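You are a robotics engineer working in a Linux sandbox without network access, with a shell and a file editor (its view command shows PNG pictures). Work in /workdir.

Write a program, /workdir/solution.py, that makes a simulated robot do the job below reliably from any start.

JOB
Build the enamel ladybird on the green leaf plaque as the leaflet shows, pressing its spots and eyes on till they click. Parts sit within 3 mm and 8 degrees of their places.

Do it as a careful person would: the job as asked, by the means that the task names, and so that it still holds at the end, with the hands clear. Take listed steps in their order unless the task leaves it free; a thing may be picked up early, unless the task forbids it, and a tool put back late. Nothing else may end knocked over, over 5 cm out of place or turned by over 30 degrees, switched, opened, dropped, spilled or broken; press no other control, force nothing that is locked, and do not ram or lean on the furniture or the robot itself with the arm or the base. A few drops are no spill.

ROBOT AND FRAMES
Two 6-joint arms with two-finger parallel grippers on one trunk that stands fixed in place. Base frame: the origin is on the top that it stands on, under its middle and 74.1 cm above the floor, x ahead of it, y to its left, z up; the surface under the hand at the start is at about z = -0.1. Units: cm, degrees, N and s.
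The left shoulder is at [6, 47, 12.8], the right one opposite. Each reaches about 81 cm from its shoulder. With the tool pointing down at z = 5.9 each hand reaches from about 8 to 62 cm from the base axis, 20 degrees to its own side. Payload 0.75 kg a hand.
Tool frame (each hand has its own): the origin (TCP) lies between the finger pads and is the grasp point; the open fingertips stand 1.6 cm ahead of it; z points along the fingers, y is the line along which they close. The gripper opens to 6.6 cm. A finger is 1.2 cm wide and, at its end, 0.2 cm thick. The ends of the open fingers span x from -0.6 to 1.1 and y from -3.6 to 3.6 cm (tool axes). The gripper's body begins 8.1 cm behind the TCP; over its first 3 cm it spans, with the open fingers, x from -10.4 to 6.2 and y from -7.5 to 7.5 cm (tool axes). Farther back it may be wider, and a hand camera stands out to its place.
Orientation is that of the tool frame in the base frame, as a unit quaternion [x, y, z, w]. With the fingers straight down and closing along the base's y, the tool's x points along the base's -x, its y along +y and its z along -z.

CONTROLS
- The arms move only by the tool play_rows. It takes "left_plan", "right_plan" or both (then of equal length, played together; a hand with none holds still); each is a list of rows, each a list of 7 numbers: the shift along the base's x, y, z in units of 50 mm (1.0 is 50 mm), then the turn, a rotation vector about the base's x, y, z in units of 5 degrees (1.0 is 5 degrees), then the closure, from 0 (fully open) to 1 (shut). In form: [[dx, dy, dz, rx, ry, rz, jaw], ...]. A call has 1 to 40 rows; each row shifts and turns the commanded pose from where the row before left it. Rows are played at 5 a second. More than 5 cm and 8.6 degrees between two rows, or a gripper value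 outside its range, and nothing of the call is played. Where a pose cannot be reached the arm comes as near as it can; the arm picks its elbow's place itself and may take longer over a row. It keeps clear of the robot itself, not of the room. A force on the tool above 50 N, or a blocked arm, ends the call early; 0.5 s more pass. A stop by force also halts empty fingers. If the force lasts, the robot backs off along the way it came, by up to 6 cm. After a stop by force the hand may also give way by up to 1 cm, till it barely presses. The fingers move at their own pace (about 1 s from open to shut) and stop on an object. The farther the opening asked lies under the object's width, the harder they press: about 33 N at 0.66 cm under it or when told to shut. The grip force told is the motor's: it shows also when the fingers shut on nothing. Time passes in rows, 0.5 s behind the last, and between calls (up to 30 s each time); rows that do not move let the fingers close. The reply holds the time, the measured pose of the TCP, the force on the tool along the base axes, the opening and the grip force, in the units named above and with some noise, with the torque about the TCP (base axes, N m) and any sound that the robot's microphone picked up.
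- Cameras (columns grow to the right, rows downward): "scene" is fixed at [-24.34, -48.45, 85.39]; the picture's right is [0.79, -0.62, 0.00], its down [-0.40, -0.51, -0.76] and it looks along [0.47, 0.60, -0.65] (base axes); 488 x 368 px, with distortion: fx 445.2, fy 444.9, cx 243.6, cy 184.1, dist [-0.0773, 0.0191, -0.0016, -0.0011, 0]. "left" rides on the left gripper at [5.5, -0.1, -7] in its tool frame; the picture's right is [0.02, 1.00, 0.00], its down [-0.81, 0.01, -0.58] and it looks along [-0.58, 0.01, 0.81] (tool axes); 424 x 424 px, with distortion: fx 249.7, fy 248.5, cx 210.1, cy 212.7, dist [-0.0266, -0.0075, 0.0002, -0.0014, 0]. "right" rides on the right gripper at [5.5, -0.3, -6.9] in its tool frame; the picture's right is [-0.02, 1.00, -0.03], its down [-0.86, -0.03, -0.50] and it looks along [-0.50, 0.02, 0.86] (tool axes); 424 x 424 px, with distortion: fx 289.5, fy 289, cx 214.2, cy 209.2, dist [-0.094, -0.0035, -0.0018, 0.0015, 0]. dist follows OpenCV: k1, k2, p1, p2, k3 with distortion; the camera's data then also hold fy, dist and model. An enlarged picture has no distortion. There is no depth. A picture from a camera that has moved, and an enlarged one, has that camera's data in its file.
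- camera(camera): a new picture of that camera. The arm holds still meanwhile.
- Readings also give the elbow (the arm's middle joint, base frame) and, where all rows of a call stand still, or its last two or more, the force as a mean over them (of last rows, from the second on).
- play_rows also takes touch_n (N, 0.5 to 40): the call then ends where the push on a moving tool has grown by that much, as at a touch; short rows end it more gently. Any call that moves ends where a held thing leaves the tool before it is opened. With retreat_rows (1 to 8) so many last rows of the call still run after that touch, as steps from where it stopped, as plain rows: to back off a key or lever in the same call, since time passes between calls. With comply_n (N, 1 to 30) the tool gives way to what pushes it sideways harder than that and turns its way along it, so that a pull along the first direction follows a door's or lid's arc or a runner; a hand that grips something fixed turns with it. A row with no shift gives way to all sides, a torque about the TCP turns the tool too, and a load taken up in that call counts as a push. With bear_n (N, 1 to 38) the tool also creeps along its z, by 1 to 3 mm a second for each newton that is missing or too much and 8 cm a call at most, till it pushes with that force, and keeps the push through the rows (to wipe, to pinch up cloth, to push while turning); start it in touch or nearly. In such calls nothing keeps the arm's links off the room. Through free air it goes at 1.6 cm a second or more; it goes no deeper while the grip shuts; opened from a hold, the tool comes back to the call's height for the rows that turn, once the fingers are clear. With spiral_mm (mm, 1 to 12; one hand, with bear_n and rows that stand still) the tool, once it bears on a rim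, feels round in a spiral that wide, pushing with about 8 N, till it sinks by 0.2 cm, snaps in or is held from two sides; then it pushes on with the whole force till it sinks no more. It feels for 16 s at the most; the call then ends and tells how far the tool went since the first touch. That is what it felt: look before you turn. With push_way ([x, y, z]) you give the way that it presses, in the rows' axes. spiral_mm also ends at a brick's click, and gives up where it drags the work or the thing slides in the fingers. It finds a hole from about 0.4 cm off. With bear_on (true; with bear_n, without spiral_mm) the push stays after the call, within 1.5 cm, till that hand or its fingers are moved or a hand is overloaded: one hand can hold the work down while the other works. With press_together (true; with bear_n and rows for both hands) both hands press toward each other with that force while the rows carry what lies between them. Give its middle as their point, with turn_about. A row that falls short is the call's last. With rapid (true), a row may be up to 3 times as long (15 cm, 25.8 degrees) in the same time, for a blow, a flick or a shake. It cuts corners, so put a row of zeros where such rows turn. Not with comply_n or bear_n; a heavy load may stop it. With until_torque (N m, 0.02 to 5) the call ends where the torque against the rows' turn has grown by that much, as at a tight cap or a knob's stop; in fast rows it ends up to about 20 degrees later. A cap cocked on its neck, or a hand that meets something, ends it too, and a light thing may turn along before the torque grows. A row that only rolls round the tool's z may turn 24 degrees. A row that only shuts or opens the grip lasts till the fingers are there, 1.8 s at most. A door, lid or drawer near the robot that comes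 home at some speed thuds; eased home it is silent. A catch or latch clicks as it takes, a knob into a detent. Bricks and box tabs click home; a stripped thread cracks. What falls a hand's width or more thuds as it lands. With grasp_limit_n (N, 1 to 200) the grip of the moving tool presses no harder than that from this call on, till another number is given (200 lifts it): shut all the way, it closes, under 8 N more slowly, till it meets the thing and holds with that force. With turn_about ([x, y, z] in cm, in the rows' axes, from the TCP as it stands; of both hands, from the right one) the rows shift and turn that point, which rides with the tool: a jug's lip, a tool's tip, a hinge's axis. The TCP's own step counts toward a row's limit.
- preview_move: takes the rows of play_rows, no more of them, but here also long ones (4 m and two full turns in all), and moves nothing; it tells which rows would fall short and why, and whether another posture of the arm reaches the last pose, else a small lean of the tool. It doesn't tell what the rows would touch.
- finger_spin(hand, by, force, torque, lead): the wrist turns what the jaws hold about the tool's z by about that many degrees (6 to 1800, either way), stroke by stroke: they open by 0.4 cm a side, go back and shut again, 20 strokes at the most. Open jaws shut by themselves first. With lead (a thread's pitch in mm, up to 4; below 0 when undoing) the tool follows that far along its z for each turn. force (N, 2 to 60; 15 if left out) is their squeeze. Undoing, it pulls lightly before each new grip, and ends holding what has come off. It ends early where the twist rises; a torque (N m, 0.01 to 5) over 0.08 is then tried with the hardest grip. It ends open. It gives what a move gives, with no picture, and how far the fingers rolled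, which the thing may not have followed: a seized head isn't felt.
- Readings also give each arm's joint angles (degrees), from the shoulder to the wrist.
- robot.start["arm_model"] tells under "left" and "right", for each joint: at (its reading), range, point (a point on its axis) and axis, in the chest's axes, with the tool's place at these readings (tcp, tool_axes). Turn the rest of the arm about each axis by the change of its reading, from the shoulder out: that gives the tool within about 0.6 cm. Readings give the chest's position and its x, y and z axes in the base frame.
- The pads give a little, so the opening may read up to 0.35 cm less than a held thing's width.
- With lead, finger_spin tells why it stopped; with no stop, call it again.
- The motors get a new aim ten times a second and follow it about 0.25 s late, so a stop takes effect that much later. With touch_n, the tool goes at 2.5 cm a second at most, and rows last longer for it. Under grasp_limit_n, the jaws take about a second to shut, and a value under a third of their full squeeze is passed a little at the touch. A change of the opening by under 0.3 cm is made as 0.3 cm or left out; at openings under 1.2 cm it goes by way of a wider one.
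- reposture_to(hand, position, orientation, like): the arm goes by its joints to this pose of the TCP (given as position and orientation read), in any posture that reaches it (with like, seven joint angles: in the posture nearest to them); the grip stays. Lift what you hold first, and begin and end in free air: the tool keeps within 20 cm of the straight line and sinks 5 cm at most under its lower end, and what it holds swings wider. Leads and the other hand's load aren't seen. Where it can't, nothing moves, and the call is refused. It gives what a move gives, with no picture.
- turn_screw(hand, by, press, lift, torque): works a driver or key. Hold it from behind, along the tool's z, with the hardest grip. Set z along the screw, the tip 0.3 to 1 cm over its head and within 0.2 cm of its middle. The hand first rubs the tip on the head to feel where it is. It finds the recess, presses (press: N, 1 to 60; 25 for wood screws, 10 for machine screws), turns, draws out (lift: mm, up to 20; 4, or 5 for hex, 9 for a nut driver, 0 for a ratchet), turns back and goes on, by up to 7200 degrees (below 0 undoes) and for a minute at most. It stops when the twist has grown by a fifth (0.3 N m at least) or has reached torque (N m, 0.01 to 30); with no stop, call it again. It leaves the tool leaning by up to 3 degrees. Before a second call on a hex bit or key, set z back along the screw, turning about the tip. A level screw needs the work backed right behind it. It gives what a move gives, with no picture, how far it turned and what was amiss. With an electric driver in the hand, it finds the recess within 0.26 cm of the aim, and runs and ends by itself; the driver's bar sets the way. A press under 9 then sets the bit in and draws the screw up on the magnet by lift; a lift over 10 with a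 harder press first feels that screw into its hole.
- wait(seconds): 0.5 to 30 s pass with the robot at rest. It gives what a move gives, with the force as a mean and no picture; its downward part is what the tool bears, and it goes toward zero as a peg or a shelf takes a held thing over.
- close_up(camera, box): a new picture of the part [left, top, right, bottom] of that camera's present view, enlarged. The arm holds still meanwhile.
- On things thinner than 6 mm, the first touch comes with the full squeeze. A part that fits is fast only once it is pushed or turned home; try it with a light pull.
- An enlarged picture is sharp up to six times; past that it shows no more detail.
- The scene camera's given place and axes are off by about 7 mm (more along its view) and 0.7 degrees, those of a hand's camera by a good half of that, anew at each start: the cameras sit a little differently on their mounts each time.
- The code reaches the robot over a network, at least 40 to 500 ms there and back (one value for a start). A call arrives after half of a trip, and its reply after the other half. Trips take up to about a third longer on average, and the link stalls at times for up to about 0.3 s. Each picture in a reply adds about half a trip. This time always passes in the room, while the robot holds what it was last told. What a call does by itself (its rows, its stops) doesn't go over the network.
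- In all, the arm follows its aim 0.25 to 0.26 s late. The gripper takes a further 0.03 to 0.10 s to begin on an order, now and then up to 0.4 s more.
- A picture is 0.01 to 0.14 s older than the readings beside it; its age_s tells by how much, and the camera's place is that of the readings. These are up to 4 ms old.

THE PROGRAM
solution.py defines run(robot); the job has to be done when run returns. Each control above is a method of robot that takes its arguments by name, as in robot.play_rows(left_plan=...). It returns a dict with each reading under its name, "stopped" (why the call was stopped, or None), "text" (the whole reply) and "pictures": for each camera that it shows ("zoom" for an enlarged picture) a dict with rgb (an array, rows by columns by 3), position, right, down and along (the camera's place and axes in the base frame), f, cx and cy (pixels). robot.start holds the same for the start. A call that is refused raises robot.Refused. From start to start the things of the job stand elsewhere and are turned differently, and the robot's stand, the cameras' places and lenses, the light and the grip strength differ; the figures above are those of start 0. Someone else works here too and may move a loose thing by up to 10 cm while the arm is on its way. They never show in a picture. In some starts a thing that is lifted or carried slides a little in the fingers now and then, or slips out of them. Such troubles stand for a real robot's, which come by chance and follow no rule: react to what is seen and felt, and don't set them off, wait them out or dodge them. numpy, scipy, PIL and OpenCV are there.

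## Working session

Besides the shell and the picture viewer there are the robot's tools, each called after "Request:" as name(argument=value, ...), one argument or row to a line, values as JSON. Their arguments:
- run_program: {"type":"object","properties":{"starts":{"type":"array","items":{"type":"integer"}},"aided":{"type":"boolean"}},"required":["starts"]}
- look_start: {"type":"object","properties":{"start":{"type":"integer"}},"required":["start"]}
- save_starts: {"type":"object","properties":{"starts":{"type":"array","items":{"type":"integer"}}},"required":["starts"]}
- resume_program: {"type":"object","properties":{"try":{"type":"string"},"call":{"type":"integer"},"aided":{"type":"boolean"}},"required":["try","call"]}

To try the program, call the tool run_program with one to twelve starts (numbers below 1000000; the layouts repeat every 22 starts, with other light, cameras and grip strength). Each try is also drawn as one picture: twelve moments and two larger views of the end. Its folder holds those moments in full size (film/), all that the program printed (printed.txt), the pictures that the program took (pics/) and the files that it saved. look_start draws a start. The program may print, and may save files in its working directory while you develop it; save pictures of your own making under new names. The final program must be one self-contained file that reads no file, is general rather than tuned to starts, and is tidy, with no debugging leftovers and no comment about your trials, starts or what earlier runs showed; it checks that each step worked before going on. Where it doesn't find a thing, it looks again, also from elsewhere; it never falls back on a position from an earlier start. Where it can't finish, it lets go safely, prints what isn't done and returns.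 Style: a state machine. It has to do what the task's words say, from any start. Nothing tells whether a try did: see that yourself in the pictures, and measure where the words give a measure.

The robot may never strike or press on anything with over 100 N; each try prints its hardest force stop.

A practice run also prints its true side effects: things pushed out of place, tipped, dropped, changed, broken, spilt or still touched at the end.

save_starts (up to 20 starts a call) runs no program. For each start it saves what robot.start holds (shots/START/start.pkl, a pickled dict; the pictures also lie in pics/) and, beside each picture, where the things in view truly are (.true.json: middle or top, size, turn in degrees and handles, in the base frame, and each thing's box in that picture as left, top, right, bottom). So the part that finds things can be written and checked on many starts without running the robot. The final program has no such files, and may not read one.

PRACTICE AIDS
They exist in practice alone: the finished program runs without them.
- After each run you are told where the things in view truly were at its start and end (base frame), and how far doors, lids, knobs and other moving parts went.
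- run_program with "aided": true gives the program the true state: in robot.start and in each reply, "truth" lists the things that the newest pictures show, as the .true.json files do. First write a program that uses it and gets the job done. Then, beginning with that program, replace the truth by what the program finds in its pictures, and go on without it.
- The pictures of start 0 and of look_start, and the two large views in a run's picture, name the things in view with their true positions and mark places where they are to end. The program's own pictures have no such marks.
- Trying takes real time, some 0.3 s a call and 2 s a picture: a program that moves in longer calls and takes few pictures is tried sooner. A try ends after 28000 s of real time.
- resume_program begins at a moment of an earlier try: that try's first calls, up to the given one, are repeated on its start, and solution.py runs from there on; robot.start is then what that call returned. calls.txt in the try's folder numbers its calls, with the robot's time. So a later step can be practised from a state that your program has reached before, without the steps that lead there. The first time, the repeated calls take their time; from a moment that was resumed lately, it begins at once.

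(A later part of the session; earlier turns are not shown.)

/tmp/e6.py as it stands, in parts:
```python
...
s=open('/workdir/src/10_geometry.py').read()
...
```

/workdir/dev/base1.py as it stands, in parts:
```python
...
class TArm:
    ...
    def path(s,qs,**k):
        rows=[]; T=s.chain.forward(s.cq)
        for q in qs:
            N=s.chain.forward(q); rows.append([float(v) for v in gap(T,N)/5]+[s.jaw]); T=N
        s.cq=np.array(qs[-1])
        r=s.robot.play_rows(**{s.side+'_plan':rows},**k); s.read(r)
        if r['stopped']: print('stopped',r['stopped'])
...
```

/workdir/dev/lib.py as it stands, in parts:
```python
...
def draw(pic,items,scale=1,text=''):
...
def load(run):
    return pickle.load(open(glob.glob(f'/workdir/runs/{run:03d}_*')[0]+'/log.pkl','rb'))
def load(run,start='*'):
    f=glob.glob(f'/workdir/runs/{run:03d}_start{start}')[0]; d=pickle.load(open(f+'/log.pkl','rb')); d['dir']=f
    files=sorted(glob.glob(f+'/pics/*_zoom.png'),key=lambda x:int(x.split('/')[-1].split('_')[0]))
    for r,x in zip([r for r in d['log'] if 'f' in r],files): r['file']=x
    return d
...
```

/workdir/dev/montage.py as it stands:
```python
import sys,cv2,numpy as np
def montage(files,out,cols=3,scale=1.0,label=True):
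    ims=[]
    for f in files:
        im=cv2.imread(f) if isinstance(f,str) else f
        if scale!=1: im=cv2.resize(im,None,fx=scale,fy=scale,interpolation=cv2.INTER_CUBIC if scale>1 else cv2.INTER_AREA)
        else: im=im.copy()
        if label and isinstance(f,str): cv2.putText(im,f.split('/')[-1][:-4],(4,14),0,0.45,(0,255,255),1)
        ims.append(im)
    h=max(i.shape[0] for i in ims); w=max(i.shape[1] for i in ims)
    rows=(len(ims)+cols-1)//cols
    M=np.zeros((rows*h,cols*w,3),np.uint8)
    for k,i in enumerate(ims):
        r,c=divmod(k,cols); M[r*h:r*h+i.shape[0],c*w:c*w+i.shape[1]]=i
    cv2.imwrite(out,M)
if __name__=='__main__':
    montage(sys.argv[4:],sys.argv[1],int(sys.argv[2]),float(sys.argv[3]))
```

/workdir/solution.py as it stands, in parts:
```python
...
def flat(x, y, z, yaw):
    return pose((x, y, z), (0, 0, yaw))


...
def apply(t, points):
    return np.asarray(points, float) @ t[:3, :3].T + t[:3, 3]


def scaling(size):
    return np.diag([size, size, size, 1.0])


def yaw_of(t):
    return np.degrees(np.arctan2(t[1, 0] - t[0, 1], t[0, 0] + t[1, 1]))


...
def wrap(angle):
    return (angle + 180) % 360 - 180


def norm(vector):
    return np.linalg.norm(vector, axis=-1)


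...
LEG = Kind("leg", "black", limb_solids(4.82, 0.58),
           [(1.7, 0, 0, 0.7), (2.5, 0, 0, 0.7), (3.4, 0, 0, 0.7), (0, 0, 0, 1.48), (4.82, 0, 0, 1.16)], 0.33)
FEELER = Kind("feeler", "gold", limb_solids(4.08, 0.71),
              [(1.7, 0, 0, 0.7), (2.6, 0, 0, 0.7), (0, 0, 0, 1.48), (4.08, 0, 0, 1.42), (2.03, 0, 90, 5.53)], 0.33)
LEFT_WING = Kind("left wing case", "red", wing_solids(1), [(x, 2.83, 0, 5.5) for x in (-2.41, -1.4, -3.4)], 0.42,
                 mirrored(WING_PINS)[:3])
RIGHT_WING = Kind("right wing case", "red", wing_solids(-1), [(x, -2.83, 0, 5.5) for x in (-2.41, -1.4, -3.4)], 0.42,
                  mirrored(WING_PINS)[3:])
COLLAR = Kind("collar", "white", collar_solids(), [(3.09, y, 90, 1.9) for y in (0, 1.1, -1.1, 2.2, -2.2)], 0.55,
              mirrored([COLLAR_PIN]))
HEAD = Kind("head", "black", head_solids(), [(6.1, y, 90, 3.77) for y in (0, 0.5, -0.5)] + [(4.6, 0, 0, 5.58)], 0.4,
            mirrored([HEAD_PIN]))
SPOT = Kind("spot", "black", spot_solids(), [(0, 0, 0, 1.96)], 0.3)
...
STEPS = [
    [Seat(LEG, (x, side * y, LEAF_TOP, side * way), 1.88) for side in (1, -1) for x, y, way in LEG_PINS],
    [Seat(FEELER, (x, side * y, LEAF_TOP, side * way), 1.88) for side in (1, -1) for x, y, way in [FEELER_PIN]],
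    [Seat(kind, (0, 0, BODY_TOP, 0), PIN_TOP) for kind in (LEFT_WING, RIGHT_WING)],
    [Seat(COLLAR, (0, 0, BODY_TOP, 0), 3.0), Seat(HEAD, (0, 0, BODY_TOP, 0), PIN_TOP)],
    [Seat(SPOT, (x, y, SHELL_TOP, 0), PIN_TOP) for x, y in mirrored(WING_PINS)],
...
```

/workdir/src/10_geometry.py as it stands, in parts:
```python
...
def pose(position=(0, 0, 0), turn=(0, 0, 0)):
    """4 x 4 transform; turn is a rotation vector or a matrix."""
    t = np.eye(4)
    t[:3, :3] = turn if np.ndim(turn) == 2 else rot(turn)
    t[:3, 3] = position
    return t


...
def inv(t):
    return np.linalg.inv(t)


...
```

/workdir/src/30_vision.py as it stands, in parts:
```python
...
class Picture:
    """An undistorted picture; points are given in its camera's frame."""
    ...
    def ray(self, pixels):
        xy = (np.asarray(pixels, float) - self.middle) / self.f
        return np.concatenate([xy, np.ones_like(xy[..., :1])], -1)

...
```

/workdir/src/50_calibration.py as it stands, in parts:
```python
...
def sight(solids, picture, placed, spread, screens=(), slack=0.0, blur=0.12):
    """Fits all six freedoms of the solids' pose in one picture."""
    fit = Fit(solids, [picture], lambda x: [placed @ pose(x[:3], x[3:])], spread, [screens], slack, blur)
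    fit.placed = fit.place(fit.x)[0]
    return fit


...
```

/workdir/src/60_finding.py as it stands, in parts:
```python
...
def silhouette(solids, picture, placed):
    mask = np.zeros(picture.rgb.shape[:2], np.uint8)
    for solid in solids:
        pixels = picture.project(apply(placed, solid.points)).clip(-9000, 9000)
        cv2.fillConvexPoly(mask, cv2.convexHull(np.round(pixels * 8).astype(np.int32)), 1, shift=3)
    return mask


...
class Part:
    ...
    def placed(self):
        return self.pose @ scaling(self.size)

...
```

View /workdir/view/ver33.png

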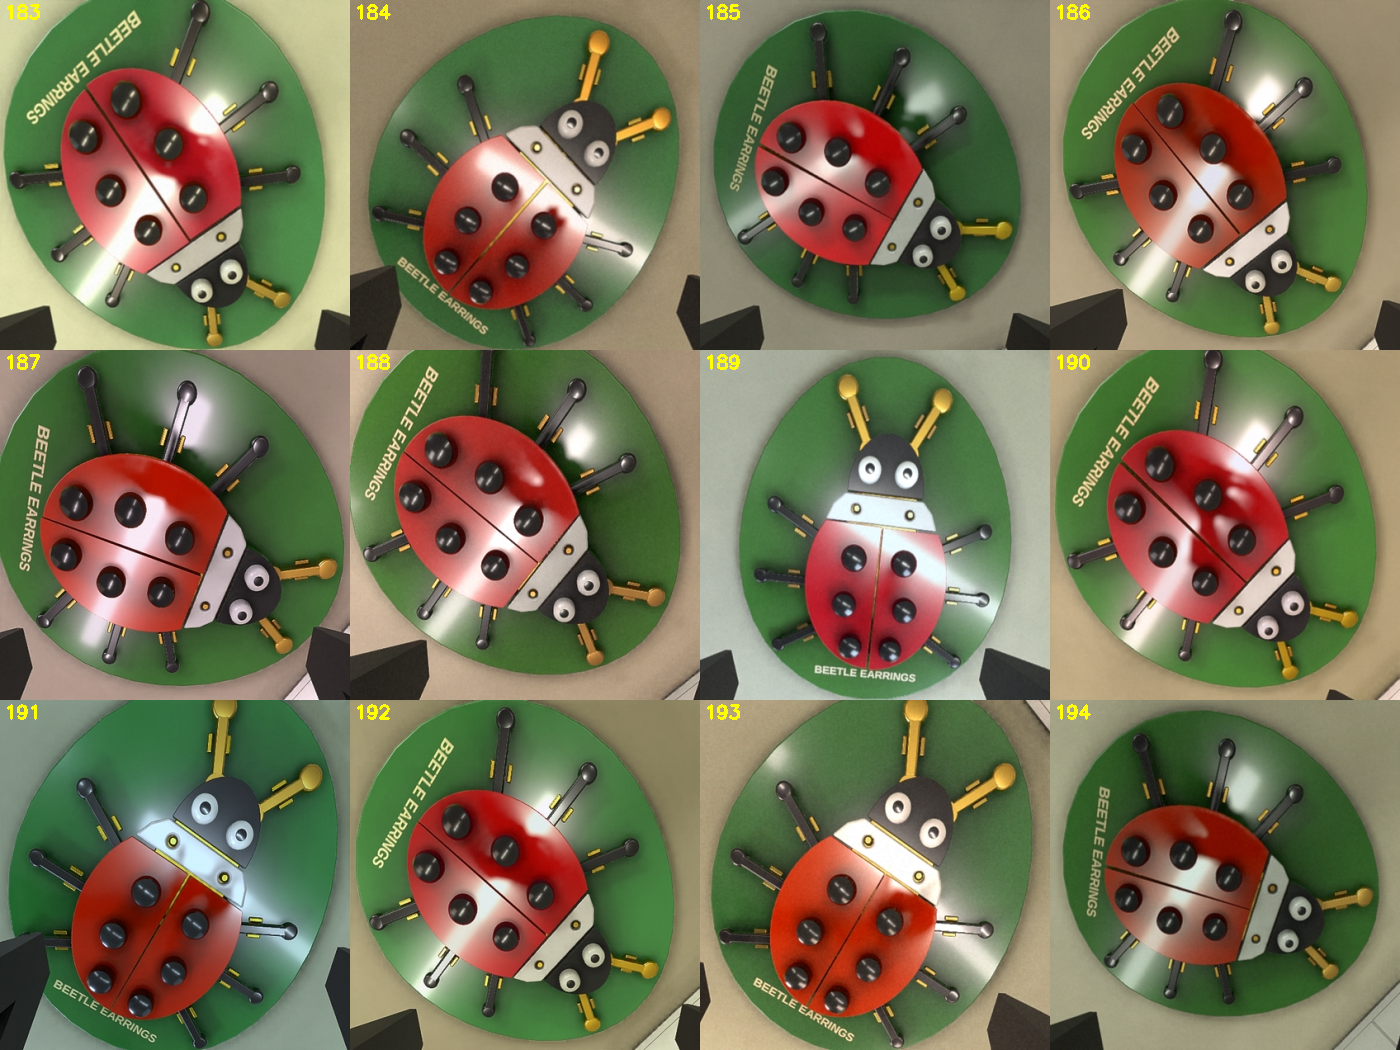

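View /workdir/view/dif33.png

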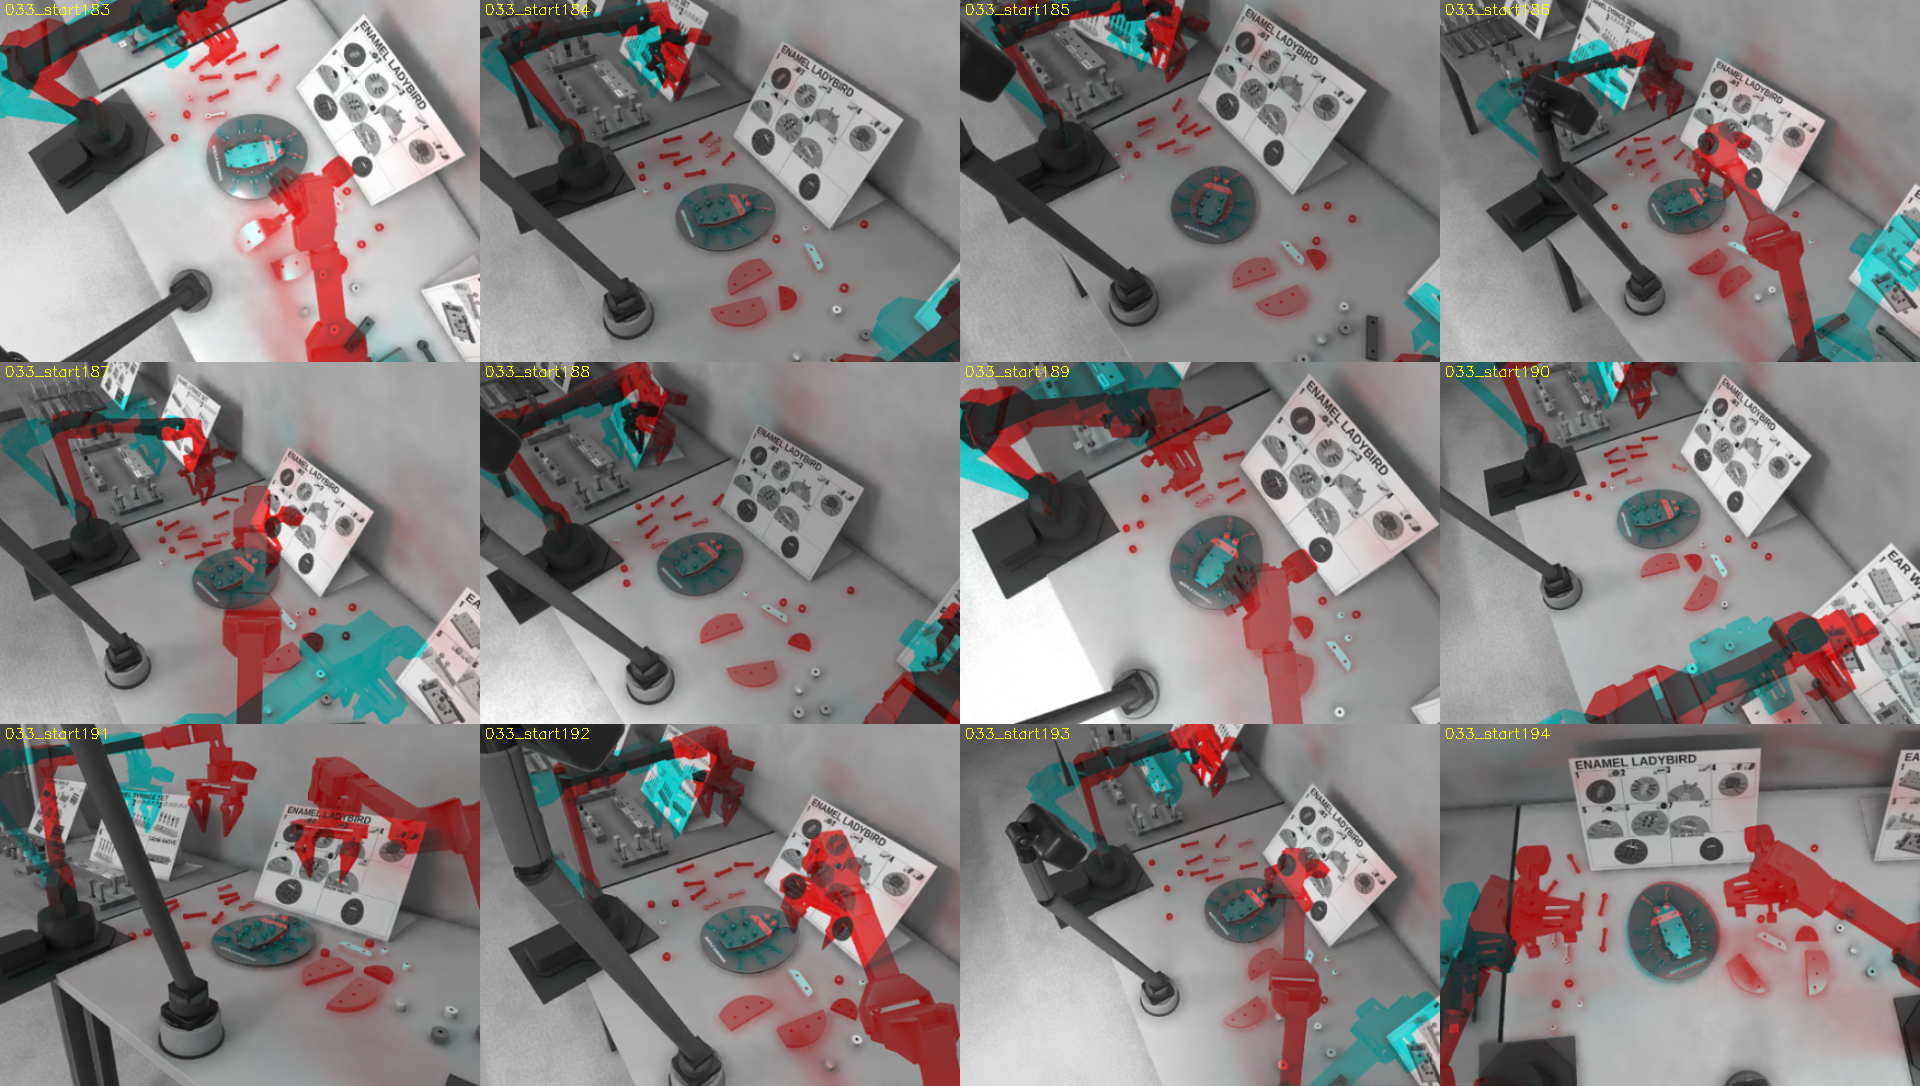

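```bash
cd /workdir/dev && cat > m33.py <<'EOF'
import sys; sys.path.insert(0,'/workdir'); sys.dont_write_bytecode=True
from solution import *
from scipy.optimize import least_squares
D={183:"35.5 18.5 1.5 -114;34.4 11.9 1.1 -86;30.0 13.1 1.1 -114;36.0 26.2 1.1 66;31.1 27.1 1.1 97;26.3 16.0 1.1 -144;39.6 23.8 1.1 38;45.2 17.0 1.1 4;43.2 12.4 1.1 -52;30.8 17.3 2.3 -114;33.2 22.9 2.3 -114;38.6 17.2 2.3 -114;41.6 15.9 2.3 -115;29.2 23.3 3.6 0;32.8 22.6 3.6 0;27.7 20.1 3.6 0",
184:"33.5 15.2 1.2 -100;29.6 8.8 .8 -100;27.3 22.1 .8 110;32.0 22.5 .8 81;36.0 21.1 .8 52;33.9 8.7 .8 -71;25.4 10.7 .8 -129;42.8 16.0 .8 18;42.0 11.3 .8 -37;29.2 13.0 1.9 -100;30.3 18.7 1.9 -100;36.6 14.7 1.9 -100;39.7 14.1 1.9 -100;29.9 18.3 3.2 0;26.5 18.1 3.2 0;29.1 13.4 3.2 0",
185:"30.8 12.0 1.0 -56;32.3 5.2 .6 -57;28.3 3.9 .6 -86;28.8 17.6 .6 96;25.2 16.0 .6 124;35.2 7.9 .6 -29;22.4 12.8 .6 153;39.1 14.8 .6 5;36.6 18.5 .6 61;29.5 7.8 1.7 -56;26.5 12.3 1.7 -57;33.3 13.6 1.7 -57;35.7 15.2 1.7 -56;31.5 10.3 2.9 0;26.0 6.9 2.9 0;24.3 9.5 2.9 0",
186:"31.9 14.9 .9 -110;35.3 20.1 .4 42;27.2 22.5 .4 101;31.3 8.9 .4 -82;31.7 22.1 .4 71;23.6 12.0 .4 -139;27.3 9.5 .4 -109;40.8 14.2 .4 9;39.4 9.8 .4 -48;27.6 13.5 1.5 -110;29.5 18.7 1.5 -109;34.9 13.9 1.5 -110;37.6 12.9 1.5 -108;32.2 16.8 2.8 0;24.7 15.8 2.8 0;25.8 18.8 2.8 0",
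187:"38.8 14.5 1.2 -81;35.0 21.1 .7 99;39.3 21.1 .7 71;41.3 8.5 .7 -53;30.5 19.3 .7 129;32.4 7.5 .7 -110;37.2 7.1 .7 -81;48.3 13.6 .7 -19;47.6 18.4 .7 36;35.4 11.0 1.9 -81;34.5 16.9 1.9 -80;42.0 15.1 1.9 -81;45.2 15.6 1.9 -81;38.0 16.5 3.2 0;31.0 15.1 3.2 0;38.7 12.5 3.2 0",
188:"33.0 20.6 1.0 -93;26.2 26.7 .6 117;30.7 27.6 .6 87;34.8 26.7 .6 60;25.6 15.3 .6 -124;34.1 14.3 .6 -66;29.9 13.9 .6 -94;41.8 17.7 .6 -31;42.0 22.5 .6 26;29.1 18.0 1.7 -93;29.5 23.7 1.7 -93;36.1 20.5 1.7 -93;39.1 20.3 1.7 -93;32.7 22.6 3.0 0;32.4 18.7 3.0 0;25.6 19.4 3.0 0",
189:"33.6 16.2 1.7 -68;28.6 21.4 1.3 112;32.7 22.2 1.3 84;25.1 18.7 1.3 142;37.2 11.2 1.3 -40;29.3 8.4 1.3 -98;33.7 9.1 1.3 -68;42.5 17.3 1.3 -6;40.7 21.6 1.3 51;31.3 12.2 2.4 -67;29.2 17.4 2.4 -68;36.4 17.4 2.4 -67;39.1 18.5 2.4 -67;27.6 11.9 3.6 0;29.1 16.9 3.6 0;32.5 17.8 3.6 0",
190:"33.6 14.0 1.7 -94;26.2 8.8 1.2 -124;30.5 7.4 1.2 -93;26.9 20.2 1.2 117;35.6 20.1 1.2 58;31.4 21.0 1.2 87;34.7 7.8 1.2 -65;42.6 15.8 1.2 25;42.3 11.1 1.2 -32;29.8 11.4 2.4 -94;30.1 17.1 2.4 -95;36.8 13.8 2.4 -93;39.8 13.6 2.4 -93;26.5 16.2 3.6 0;33.3 16.0 3.6 0;29.9 16.7 3.6 0",
191:"36.1 10.7 1.8 -90;33.3 3.5 1.3 -90;33.3 17.8 1.3 91;37.7 4.2 1.3 -62;37.7 17.1 1.3 62;28.6 4.7 1.3 -121;28.6 16.6 1.3 121;45.5 13.1 1.3 28;45.5 8.1 1.3 -28;32.2 7.7 2.5 -90;32.2 13.7 2.5 -89;39.4 10.7 2.5 -90;42.6 10.6 2.5 -90;35.7 8.6 3.9 0;35.7 12.7 3.9 0;28.4 12.4 3.9 0",
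192:"35.3 21.0 1.3 -101;35.6 14.5 .9 -73;31.2 14.7 .9 -101;38.0 26.9 .9 50;34.0 28.4 .9 79;29.2 28.2 .9 109;26.9 16.7 .9 -131;43.8 16.8 .9 -40;44.8 21.6 .9 16;31.0 18.9 2.0 -101;32.2 24.7 2.0 -101;38.4 20.4 2.0 -102;41.6 19.8 2.0 -102;28.2 24.2 3.4 0;34.5 19.2 3.4 0;35.3 23.1 3.4 0",
193:"37.6 13.1 1.4 -86;30.7 6.7 .9 -116;30.0 18.5 .9 123;39.6 6.8 .9 -58;38.7 19.6 .9 66;35.3 5.9 .9 -87;34.4 20.0 .9 94;47.1 11.2 .9 -24;46.7 16.2 .9 32;34.0 9.9 2.1 -86;33.7 15.8 2.1 -87;40.9 13.2 2.1 -86;44.0 13.5 2.1 -86;37.3 11.1 3.4 0;30.0 14.3 3.4 0;37.1 15.1 3.4 0",
194:"38.3 12.9 1.2 -75;38.2 18.7 .8 77;33.4 6.0 .8 -104;34.3 18.4 .8 106;37.6 6.0 .8 -75;30.6 16.3 .8 135;41.2 7.6 .8 -47;46.9 12.9 .8 -12;45.8 17.2 .8 43;35.7 9.4 1.8 -74;34.3 14.5 1.8 -75;41.2 13.6 1.8 -75;44.0 14.4 1.8 -75;32.2 9.6 3.0 0;34.2 14.1 3.0 0;37.5 14.5 3.0 0"}
K=[LEG]*6+[FEELER]*2+[RIGHT_WING,LEFT_WING,COLLAR,HEAD]+[SPOT]*3
S=[s for st in STEPS for s in st]
for n,t in D.items():
    A=np.array([r.split() for r in t.split(';')],float); P,A=A[0],A[1:]
    mid=lambda s,x: apply(flat(P[0],P[1],x[1],P[3]+90+x[2])@scaling(x[0])@s.pose,s.kind.middle)
    x0=[1,P[2]-1.85,0]
    seats=[min((s for s in S if s.kind is k),key=lambda s:norm(mid(s,x0)-a[:3])) for k,a in zip(K,A)]
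    r=least_squares(lambda x:np.concatenate([mid(s,x)-a[:3] for s,a in zip(seats,A)]),x0,bounds=([.8,-5,-.5],[1.2,5,.5]))
    e=norm(r.fun.reshape(-1,3))*10
    ang=[abs(wrap(a[3]+(0 if s.kind.limb else 90)-(P[3]+90+yaw_of(s.pose)))) for s,a in zip(seats,A) if not s.kind.round]
    print(n,'distinct',len(set(seats)),'size %.3f max %.1f mm, %.0f deg'%(r.x[0],e.max(),max(ang)))
EOF
python m33.py; cd /workdir; for d in runs/033_*; do echo "$d $(awk '{$1="";$2="";$3="";print}' $d/calls.txt | sort | uniq -c | tr -s ' ' | tr '\n' ';')"; done; ls runs/033_start185/pics | head -8; ls runs/033_start185/pics | wc -l; cat runs/033_start185/pics/$(ls runs/033_start185/pics | grep json | tail -1)
```

```text
183 distinct 15 size 1.073 max 1.3 mm, 1 deg
184 distinct 15 size 1.031 max 1.5 mm, 1 deg
185 distinct 15 size 0.952 max 0.9 mm, 1 deg
186 distinct 15 size 0.987 max 1.3 mm, 2 deg
187 distinct 15 size 1.057 max 1.5 mm, 1 deg
188 distinct 15 size 1.016 max 1.1 mm, 1 deg
189 distinct 15 size 0.987 max 1.1 mm, 1 deg
190 distinct 15 size 1.012 max 1.2 mm, 1 deg
191 distinct 15 size 1.067 max 1.3 mm, 1 deg
192 distinct 15 size 1.045 max 1.2 mm, 1 deg
193 distinct 15 size 1.051 max 1.5 mm, 1 deg
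194 distinct 15 size 0.945 max 1.5 mm, 1 deg
runs/033_start183  281 close_up; 1192 play_rows; 5 preview_move;
runs/033_start184  289 close_up; 1222 play_rows; 5 preview_move;
runs/033_start185  366 close_up; 1389 play_rows; 9 preview_move;
runs/033_start186  292 close_up; 1187 play_rows; 4 preview_move;
runs/033_start187  295 close_up; 1423 play_rows; 5 preview_move;
runs/033_start188  299 close_up; 1379 play_rows; 9 preview_move;
runs/033_start189  292 close_up; 1201 play_rows; 5 preview_move;
runs/033_start190  306 close_up; 1422 play_rows; 8 preview_move;
runs/033_start191  288 close_up; 1310 play_rows; 6 preview_move;
runs/033_start192  279 close_up; 1204 play_rows; 7 preview_move;
runs/033_start193  300 close_up; 1366 play_rows; 12 preview_move;
runs/033_start194  288 close_up; 1212 play_rows; 5 preview_move;
000_left.json
000_left.png
000_right.json
000_right.png
000_scene.json
000_scene.png
003_zoom.json
003_zoom.png
738
{"position": [14.77, 62.48, 33.69], "right": [0.4248, 0.9052, -0.0016], "down": [0.7233, -0.3384, 0.602], "along": [0.5444, -0.2568, -0.7985], "f": 490.6, "cx": 211.8, "cy": 429.9, "age_s": 0.023}
```

```bash
cd /workdir && cat > dev/s33.py <<'EOF'
import glob,json,numpy as np,cv2,itertools
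rows=[]
for f in sorted(glob.glob('runs/033_*')):
    js=sorted(glob.glob(f+'/pics/*_zoom.json'),key=lambda x:int(x.split('/')[-1].split('_')[0]))
    z=np.array([json.load(open(j))['position'][2] for j in js])
    first=np.argmax(z<13); high=z>19.0; i=first; ev=[]
    for k,g in itertools.groupby(high[first:]):
        n=len(list(g))
        if k and n>=2: ev.append((i,n))
        i+=n
    print(f[-3:],'first pick',first,'of',len(z),'high views',high[first:].sum(),[(js[i].split('/')[-1][:-10],n) for i,n in ev])
    for i,n in ev:
        ims=[]
        for k in (i-2,i-1,i,i+1,i+n-1,min(i+n,len(js)-1)):
            im=cv2.resize(cv2.imread(js[k][:-4]+'png'),(200,200),interpolation=cv2.INTER_AREA); cv2.putText(im,f[-3:]+':'+js[k].split('/')[-1][:-10],(3,14),0,.5,(0,255,255),1); ims.append(im)
        rows.append(np.hstack(ims))
cv2.imwrite('view/s33.png',np.vstack(rows)); print(len(rows))
EOF
python dev/s33.py
```

```text
183 first pick 72 of 281 high views 6 []
184 first pick 71 of 289 high views 9 [('198', 3)]
185 first pick 95 of 366 high views 54 [('505', 2), ('894', 19), ('944', 28)]
186 first pick 80 of 292 high views 6 []
187 first pick 73 of 295 high views 6 []
188 first pick 75 of 299 high views 7 []
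189 first pick 70 of 292 high views 7 []
190 first pick 73 of 306 high views 10 [('632', 2)]
191 first pick 71 of 288 high views 6 []
192 first pick 70 of 279 high views 6 []
193 first pick 76 of 300 high views 8 []
194 first pick 74 of 288 high views 6 []
5
```

View /workdir/view/s33.png

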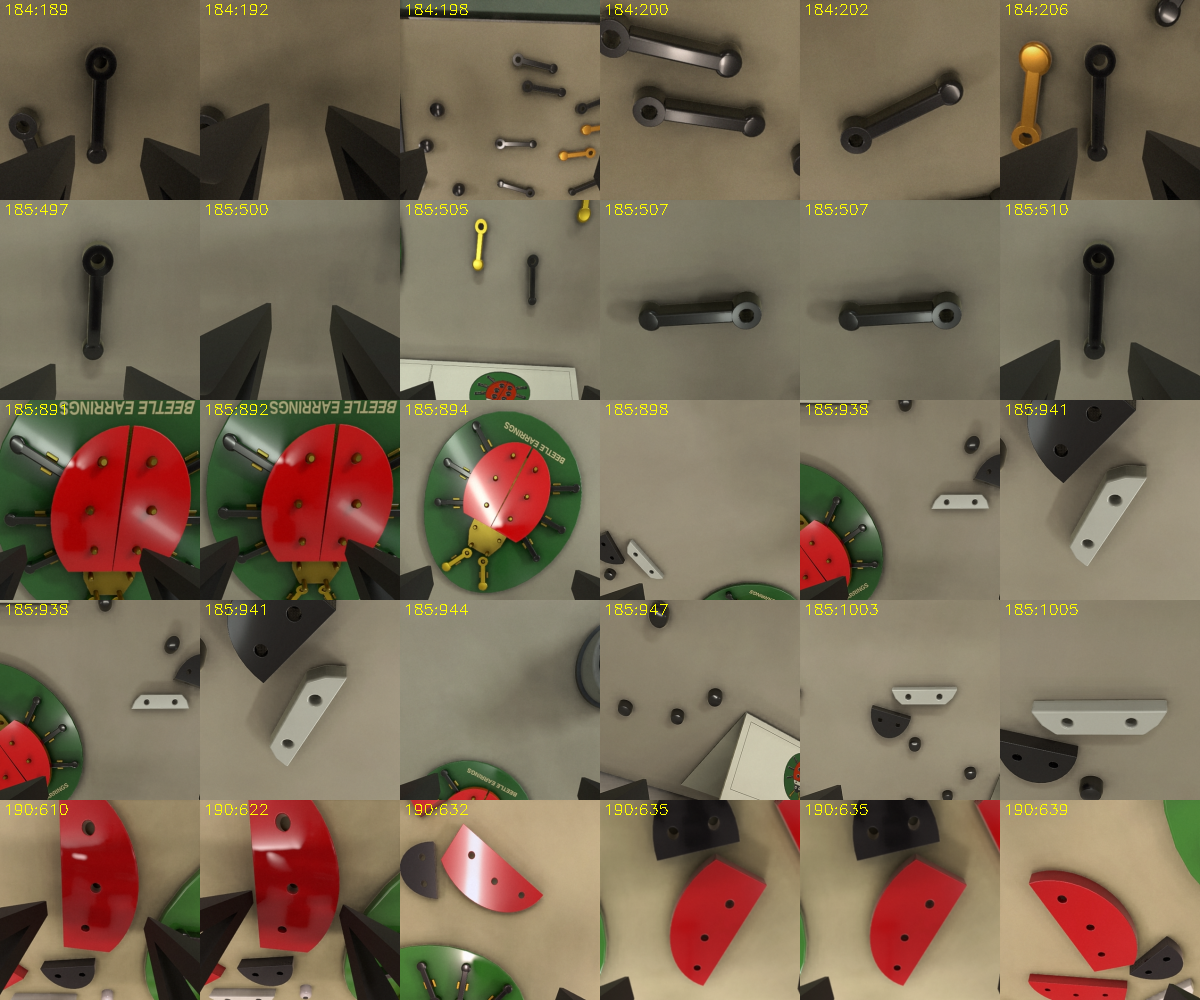

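```bash
cd /workdir && cat dev/lib.py; cat dev/trace.py; cat dev/t8.py; ls dev/tw_*
```

```text
import glob,sys,pickle,time
sys.path.insert(0,'/workdir/dev')
for _f in sorted(glob.glob('/workdir/src/*.py')):
    exec(compile(open(_f).read(),_f,'exec'))
from montage import montage
np.set_printoptions(precision=3,suppress=True,linewidth=170)
def draw(pic,items,scale=1,text=''):
    im=cv2.resize(pic.rgb[:,:,::-1],None,fx=scale,fy=scale,interpolation=cv2.INTER_CUBIC).copy()
    cols=[(255,0,255),(255,255,0),(0,255,255),(0,0,255)]
    for k,it in enumerate(items):
        solids,placed=it[:2]
        pts,w=outline_samples(solids,placed,pic,it[2] if len(it)>2 else (),spacing=4/scale)
        for u in pic.project(apply(placed,pts)):
            u=np.round((u+.5)*scale-.5).astype(int); im[u[1],u[0]]=cols[k%4]
    if text: cv2.putText(im,text,(4,14),0,0.45,(0,255,255),1)
    return im
def load(run):
    return pickle.load(open(glob.glob(f'/workdir/runs/{run:03d}_*')[0]+'/log.pkl','rb'))
def load(run,start='*'):
    f=glob.glob(f'/workdir/runs/{run:03d}_start{start}')[0]; d=pickle.load(open(f+'/log.pkl','rb')); d['dir']=f
    files=sorted(glob.glob(f+'/pics/*_zoom.png'),key=lambda x:int(x.split('/')[-1].split('_')[0]))
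    for r,x in zip([r for r in d['log'] if 'f' in r],files): r['file']=x
    return d
def plot(series,w=600,h=300,text=''):
    im=np.full((h,w,3),255,np.uint8); A=np.vstack([np.c_[x,y] for x,y in series]); lo,hi=A.min(0),A.max(0)+1e-9
    for (x,y),c in zip(series,[(0,0,0),(0,0,255),(255,0,0),(0,160,0),(200,0,200),(0,160,200)]):
        u=(np.c_[x,y]-lo)/(hi-lo)*[w-20,-(h-30)]+[10,h-10]
        cv2.polylines(im,[u.astype(np.int32)],False,c,1,cv2.LINE_AA)
        for p in u.astype(int): cv2.circle(im,tuple(map(int,p)),2,c,-1)
    cv2.putText(im,f'{text} x {lo[0]:.2f}..{hi[0]:.2f} y {lo[1]:.2f}..{hi[1]:.2f}',(4,14),0,0.45,(0,0,0),1)
    return im
def pics(d,tag,test=lambda r:True,final=True):
    import re
    end=[r for r in d['log'] if r['tag']=='end']; out=[]
    ch={s:Chain(d['start'],s) for s in('left','right')}
    for r in d['log']:
        if 'f' in r and re.search(tag,r['tag']) and test(r):
            p=Picture(r if 'rgb' in r else dict(r,rgb=cv2.imread(r['file'])[:,:,::-1])); p.side=r['cam']; p.n=r.get('n'); p.rec=r; p.angles=r['angles']; p.opening=r['opening']; p.camera=r['camera']; M=r['mount']
            if end and final:
                M=end[0]['mounts'][r['cam']]; p.camera=ch[r['cam']].forward(p.angles+end[0]['offsets'][r['cam']])@M
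            p.fingers=(finger_solids(p.opening),inv(M),.12); out.append(p)
    return out
def truth(d):
    T={}
    for r in [d['start']]+d['log']:
        for t in r.get('truth') or []: T[(t['name'],)+tuple(t['centre'][:2])]=t
    return list(T.values())
class Dummy:
    Refused=RuntimeError
    def preview_move(s,**k): return dict(text='')
    def __init__(s,d):
        s.start=dict(d['start']); s.start['pictures']={k:dict(v,rgb=np.zeros((8,8,3),np.uint8)) for k,v in s.start['pictures'].items()}
ALL=[s for st in STEPS for s in st]
def rebuild(d,n=1e9):
    """Job with its bench as after the survey (and scans up to call n)."""
    job=Job(Dummy(d)); b=job.bench; r=[r for r in d['log'] if r['n']<=n][-1]
    b.table,b.size,b.plaque=r['table'],r['size'],r['plaque']; b.seated=[ALL[i] for i in r['seated']]; job.todo=[s for s in ALL if s not in b.seated]
    for a in b.arms: a.mount=[r for r in d['log'] if r['cam']==a.side][-1]['mount']
    b.fixed+=boards(pics(d,'survey'),b.table)
    K={k.name:k for k in KINDS}
    if 'loose' in r: b.loose=[Part(K[k],w,b.size,s) for k,w,s in r['loose']]; return job
    for p in pics(d,'view',lambda r:r['state']=='survey'):
        mid=on_plane(p,np.array([212.,212]),b.table); b.casts[p.side]=p.rec['cast']
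        for q in find_parts(p,KINDS,b.size,b.table,mid,p.rec['cast']):
            if not b.on_plaque(q) and clearance(b.fixed,q.middle[None])>0 and not any(map(q.clashes,b.loose)): b.loose.append(q)
    return job
def pic(r):
    p=Picture(dict(r,rgb=cv2.imread(r['file'])[:,:,::-1])); p.side=r['cam']; p.n=r['n']; p.rec=r; p.camera=r['camera']; p.opening=r['opening']
    p.fingers=(finger_solids(p.opening),inv(r['mount']),.12); return p
K={k.name:k for k in KINDS}


# ======== development tracing
import pickle,time,sys,os
np.set_printoptions(precision=2,suppress=True,linewidth=200)
LOG=[]; TR=open('trace.txt','w'); T0=time.time(); os.makedirs('ov',exist_ok=True)
def say(*a): print(*a,file=TR,flush=True)
class Spy:
    def __init__(s,r): s.r=r; s.start=r.start; s.Refused=r.Refused; s.last={}; s.n=0
    def __getattr__(s,n):
        def f(**k):
            s.last=getattr(s.r,n)(**k); s.n+=1
            if s.last.get('stopped'): say('  STOP',s.n,s.last['stopped']); print('STOP',s.n,s.last['stopped'])
            for l in s.last['text'].split('\n'):
                if any(w in l.lower() for w in('sound','click','thud','heard','out of reach')): say('  SOUND',s.n,l)
            return s.last
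        return f
_look=Arm.look
def look(arm,*a,**k):
    p=_look(arm,*a,**k); p.n=arm.robot.n+1; b=JOB.bench
    LOG.append(dict(tag=sys._getframe(1).f_code.co_name,state=STATE,n=p.n,cam=arm.side,f=p.f,cx=p.middle[0]+.5,cy=p.middle[1]+.5,position=p.told[:3,3],right=p.told[:3,0],down=p.told[:3,1],along=p.told[:3,2],
        angles=p.angles,camera=p.camera,opening=arm.opening,mount=arm.mount,truth=arm.robot.last.get('truth'),plaque=b.plaque,size=b.size,table=b.table,
        seated=[ALL.index(s) for s in b.seated],seat=ALL.index(JOB.seat) if JOB.todo else None,held=JOB.held,grip=JOB.grip and JOB.grip.pose,loose=[(q.kind.name,q.pose,q.score) for q in b.loose],cast=b.casts.get(arm.side),
        kind=JOB.part and JOB.part.kind.name,pose=JOB.part and JOB.part.pose))
    return p
Arm.look=look
ALL=[s for st in STEPS for s in st]; STATE=''
_init=Fit.__init__
def init(fit,*a,**k):
    _init(fit,*a,**k); fr=sys._getframe(1); names=[]
    while fr: names.append(fr.f_code.co_name); fr=fr.f_back
    if 'find_parts' in names or 'search_plaque' in names or 'fit_fallen' in names or STATE in('prepare','calibrate'): return
    who=[n for n in names if n not in('sight','fit_part','fit_either_way','<genexpr>','<listcomp>')][0]; p=fit.pictures[0]; T=fit.place(fit.x)[0]
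    if who=='inspect' and len(fit.solids)<9: say(f'  #{p.n} inspect1 sup {fit.support:.2f}/{fit.count} x',fit.x); return
    say(f'  #{p.n} {who} sup {fit.support:.2f}/{fit.count} x',fit.x)
    im=(255*(p.rgb[:,:,::-1]/255.)**.75).astype(np.uint8).copy()
    for u in np.round(p.project(apply(T,outline_samples(fit.solids,T,p,fit.screens[0],5)[0]))).astype(int): im[u[1],u[0]]=(255,255,0)
    cv2.putText(im,f'{p.n} {who} {fit.support:.2f}',(4,14),0,0.5,(0,255,255),1); cv2.imwrite(f'ov/{p.n:04d}{who}.png',im)
Fit.__init__=init
_lower=Arm.lower
def lower(arm,point,goal,gate,*a,**k):
    E=[]; f0=arm.follow
    def fol(*a,**k):
        E.append(apply(arm.hand,point)-goal); return f0(*a,**k)
    arm.follow=fol; H=arm.hand
    try: r=_lower(arm,point,goal,gate,*a,**k)
    finally: del arm.follow
    E.append(apply(arm.hand,point)-goal)
    say(f'  lower gate {gate:.2f}:',' '.join(f'{norm(e[:2])*100:.0f}@{e[2]*100:.0f}' for e in E),'turned',gap(H,arm.hand)[3:],f'stretch {arm.chain.stretch(arm.hand):.0f}')
    return r
Arm.lower=lower
_push=Arm.push
def push(arm,b):
    H=arm.hand; r=_push(arm,b); say('  push',b,gap(H,arm.hand)[:3],arm.force,arm.opening); return r
_wig=Arm.wiggle
def wig(arm,*a):
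    H=arm.hand; _wig(arm,*a); say('  WIGGLE',gap(H,arm.hand))
Arm.wiggle=wig
Arm.push=push
_open=Arm.open_to
def open_to(arm,w,**k):
    H=arm.hand; _open(arm,w,**k)
    if w==0 or STATE=='release': say(f'  jaws {w:.2f} ->',arm.opening,gap(H,arm.hand))
Arm.open_to=open_to
def traced(name):
    f=getattr(Job,name)
    def g(job):
        global STATE; STATE=name; b=job.bench
        say(f'[{job.robot.n}] {time.time()-T0:.0f}s {name}',(ALL.index(job.seat),job.seat.kind.name) if job.todo else '')
        if name in ODD: print(job.robot.n,name,job.todo and ALL.index(job.seat),end='; ')
        r=f(job)
        if name=='calibrate': say(job.calibration.x,(job.calibration._misses(job.calibration.x)**2).sum(1).round(0))
        if name in('survey','relocate','search'): say('  ',len(b.fixed)-6,[f'{p.kind.name} {p.middle[0]:.0f},{p.middle[1]:.0f} {p.score:.2f}' for p in sorted(b.loose,key=lambda p:p.kind.name)])
        if name=='choose' and r==job.pick: say('  ',job.arm.side,job.part.middle,f'yaw {yaw_of(job.grip.on(job.part.pose)):.0f} grip {yaw_of(job.grip.pose):.0f} tilt {tilt_of(job.grip.pose):.0f} at {job.grip.pose[:3,3]} skew {job.grip.skew} open {job.grip.opening:.1f}',None if job.aside is None else job.aside[:2,3])
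        return r
    g.__name__=name; setattr(Job,name,g)
USUAL='prepare find_plaque calibrate survey choose pick lay_aside fit press release check finish report inspect tick_off'.split()
ODD=[n for n,f in vars(Job).items() if callable(f) and n[0]!='_' and n not in USUAL+['run','tried','after_trouble']]
for _n in USUAL+ODD:
    if hasattr(Job,_n): traced(_n)
_ff=fit_fallen
def fit_fallen(suspect,eye,pictures,table,things):
    t=time.time(); r=_ff(suspect,eye,pictures,table,things); T=[(t['centre'],t['tilt']) for t in JOB.robot.last.get('truth') or [] if r.kind.name in t['name'] and norm(t['centre']-r.middle)<3]
    say(f'  #{pictures[0].n} fallen {suspect.score:.2f} {r.score:.2f}',r.middle,f'tilt {tilt_of(r.pose):.0f} truth',T,f'{time.time()-t:.0f}s')
    LOG[-1]['fallen']=dict(kind=r.kind.name,suspect=suspect.pose,eye=eye,ns=[p.n for p in pictures],result=r.pose,score=r.score,truth=T); ims=[]
    for p in pictures:
        im=(255*(p.rgb[:,:,::-1]/255.)**.75).astype(np.uint8).copy(); W=inv(p.camera)@r.placed
        for u in np.round(p.project(apply(W,outline_samples(r.kind.solids,W,p,(),4)[0]))).astype(int): im[u[1],u[0]]=(255,255,0)
        cv2.putText(im,f'{p.n} {r.score:.2f}',(4,14),0,0.5,(0,255,255),1); ims.append(im)
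    cv2.imwrite(f'ov/{pictures[0].n:04d}fallen.png',np.hstack(ims))
    return r
def tweak(job): pass
def run(robot):
    global JOB
    robot=Spy(robot); JOB=Job(robot); tweak(JOB)
    try: JOB.run()
    finally:
        st=dict(robot.start); st['pictures']={k:{a:b for a,b in v.items() if a!='rgb'} for k,v in st['pictures'].items()}
        pickle.dump({'start':st,'log':LOG},open('log.pkl','wb')); print(f'{time.time()-T0:.0f}s real')
from lib import *
for st in map(int,sys.argv[2:]):
    d=load(int(sys.argv[1]),st); job=rebuild(d,[r for r in d["log"] if r["state"]=="pick"][0]["n"]); b=job.bench
    print(st,[f'{q.kind.name} {q.middle[0]:.0f},{q.middle[1]:.0f} {q.score:.2f}' for q in b.loose if q.score<.7],len(b.loose)); out=''
    for k in range(45):
        t=time.time(); r=job.choose()
        if r!=job.pick: out+=r.__name__; break
        g=job.grip; p=job.part
        out+=f'{ALL.index(job.seat)}{job.arm.side[0]}({p.middle[0]:.0f},{p.middle[1]:.0f})t{tilt_of(g.pose):.0f}'+(f's{g.skew}' if g.skew else '')+(f'[{time.time()-t:.0f}s]' if time.time()-t>2 else '')
        if job.aside is None: b.loose.remove(p); job.tick_off(); out+=' '
        else: w=job.aside@inv(g.pose); p.pose=flat(*w[:2,3],b.table,yaw_of(w)); job.tries['relay',job.seat]+=1; out+='>'
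    print(out)
dev/tw_drop.py
dev/tw_plate.py
dev/tw_pop.py
```

```bash
cd /workdir && python - <<'EOF'
import glob,cv2,numpy as np
f='runs/033_start185'
ps=sorted(glob.glob(f+'/pics/*_zoom.png'),key=lambda x:int(x.split('/')[-1].split('_')[0]))
sel=[p for p in ps if 896<=int(p.split('/')[-1].split('_')[0])<=1030]
ims=[]
for p in sel:
    im=cv2.resize(cv2.imread(p),(170,170),interpolation=cv2.INTER_AREA); cv2.putText(im,p.split('/')[-1][:-9],(3,14),0,.5,(0,255,255),1); ims.append(im)
ims+=[ims[0]*0]*(-len(ims)%9)
cv2.imwrite('view/c185.png',np.vstack([np.hstack(ims[i:i+9]) for i in range(0,len(ims),9)]))
EOF
```

```text
(no output)
```

View /workdir/view/c185.png

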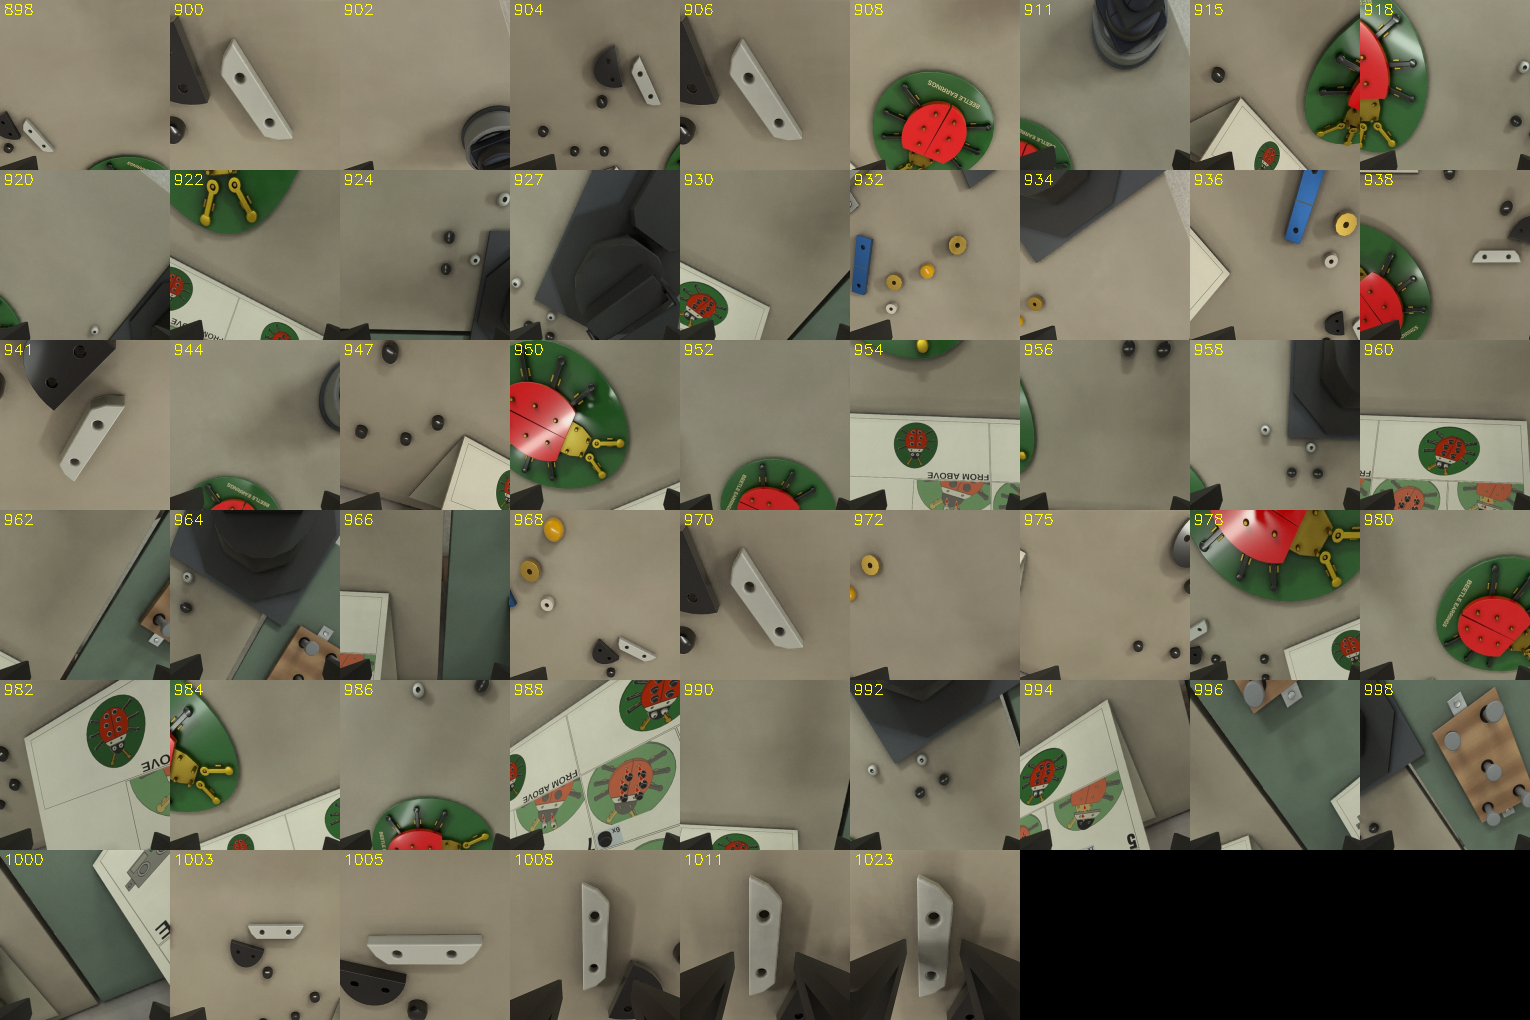

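```bash
cd /workdir/dev && cat > c185.py <<'EOF'
from lib import *
import json
f='/workdir/runs/033_start185/pics/'
ims=[]; size=.952
for n in (900,906,941,970,1005):
    d=json.load(open(f+f'{n:03d}_zoom.json')); d['rgb']=cv2.imread(f+f'{n:03d}_zoom.png')[:,:,::-1]; p=Picture(d)
    best=None
    for dyaw in (-8,-4,0,4,8):
      for k in (.96,1,1.04):
        W=inv(p.told)@flat(37.3,-10.6,-.2,dyaw); W[:3,3]=p.ray([212,212])/norm(p.ray([212,212]))*norm(W[:3,3])*k
        W=W@scaling(size)@pose(-COLLAR.middle)
        fit=sight(COLLAR.solids,p,W,(1,1,1,3,3,5),(),1.2,.3); fit=sight(COLLAR.solids,p,fit.placed,(1,1,1,3,3,5),(),0,.15)
        if best is None or fit.support>best.support: best=fit
    m=silhouette(COLLAR.solids,p,best.placed); ins=p.rgb[cv2.erode(m,np.ones((3,3)))>0]+10.
    away=cv2.distanceTransform(1-m,cv2.DIST_L2,3)*best.placed[2,3]/p.f; ar=p.rgb[(away>.3)&(away<1.2)]+10.
    r,g,b=np.log(ins/np.median(p.rgb[m==0]+10.,0)).T
    print(n,'support %.2f'%best.support,'red %.3f yellow %.3f light %.2f'%(np.median(r-g),np.median((r+g)/2-b),np.percentile(ins.max(1),80)/np.percentile(ar.max(1),70)),np.median(ins,0))
    ims.append(draw(p,[(COLLAR.solids,best.placed)],1,str(n)))
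cv2.imwrite('/workdir/view/m.png',np.hstack([ims[0],ims[2],ims[4]]))
ps=sorted(glob.glob(f+'*_zoom.png'),key=lambda x:int(x.split('/')[-1].split('_')[0]))
for sl in (slice(24,28),slice(28,32)):
    print([x.split('/')[-1] for x in ps[sl]],np.median([cv2.imread(x)[:160:4,::4,::-1]+10. for x in ps[sl]],(0,1,2)))
EOF
python c185.py
```

```text
900 support 0.96 red -0.050 yellow -0.099 light 1.25 [181. 180. 164.]
906 support 0.97 red -0.048 yellow -0.106 light 1.26 [168. 166. 151.]
941 support 0.95 red -0.048 yellow -0.103 light 1.17 [181. 180. 164.]
970 support 0.97 red -0.054 yellow -0.106 light 1.26 [168. 167. 152.]
1005 support 0.98 red -0.051 yellow -0.096 light 1.20 [177. 175. 160.]
['071_zoom.png', '073_zoom.png', '075_zoom.png', '078_zoom.png'] [143. 130. 111.]
['080_zoom.png', '082_zoom.png', '085_zoom.png', '087_zoom.png'] [127. 121. 101.]
```

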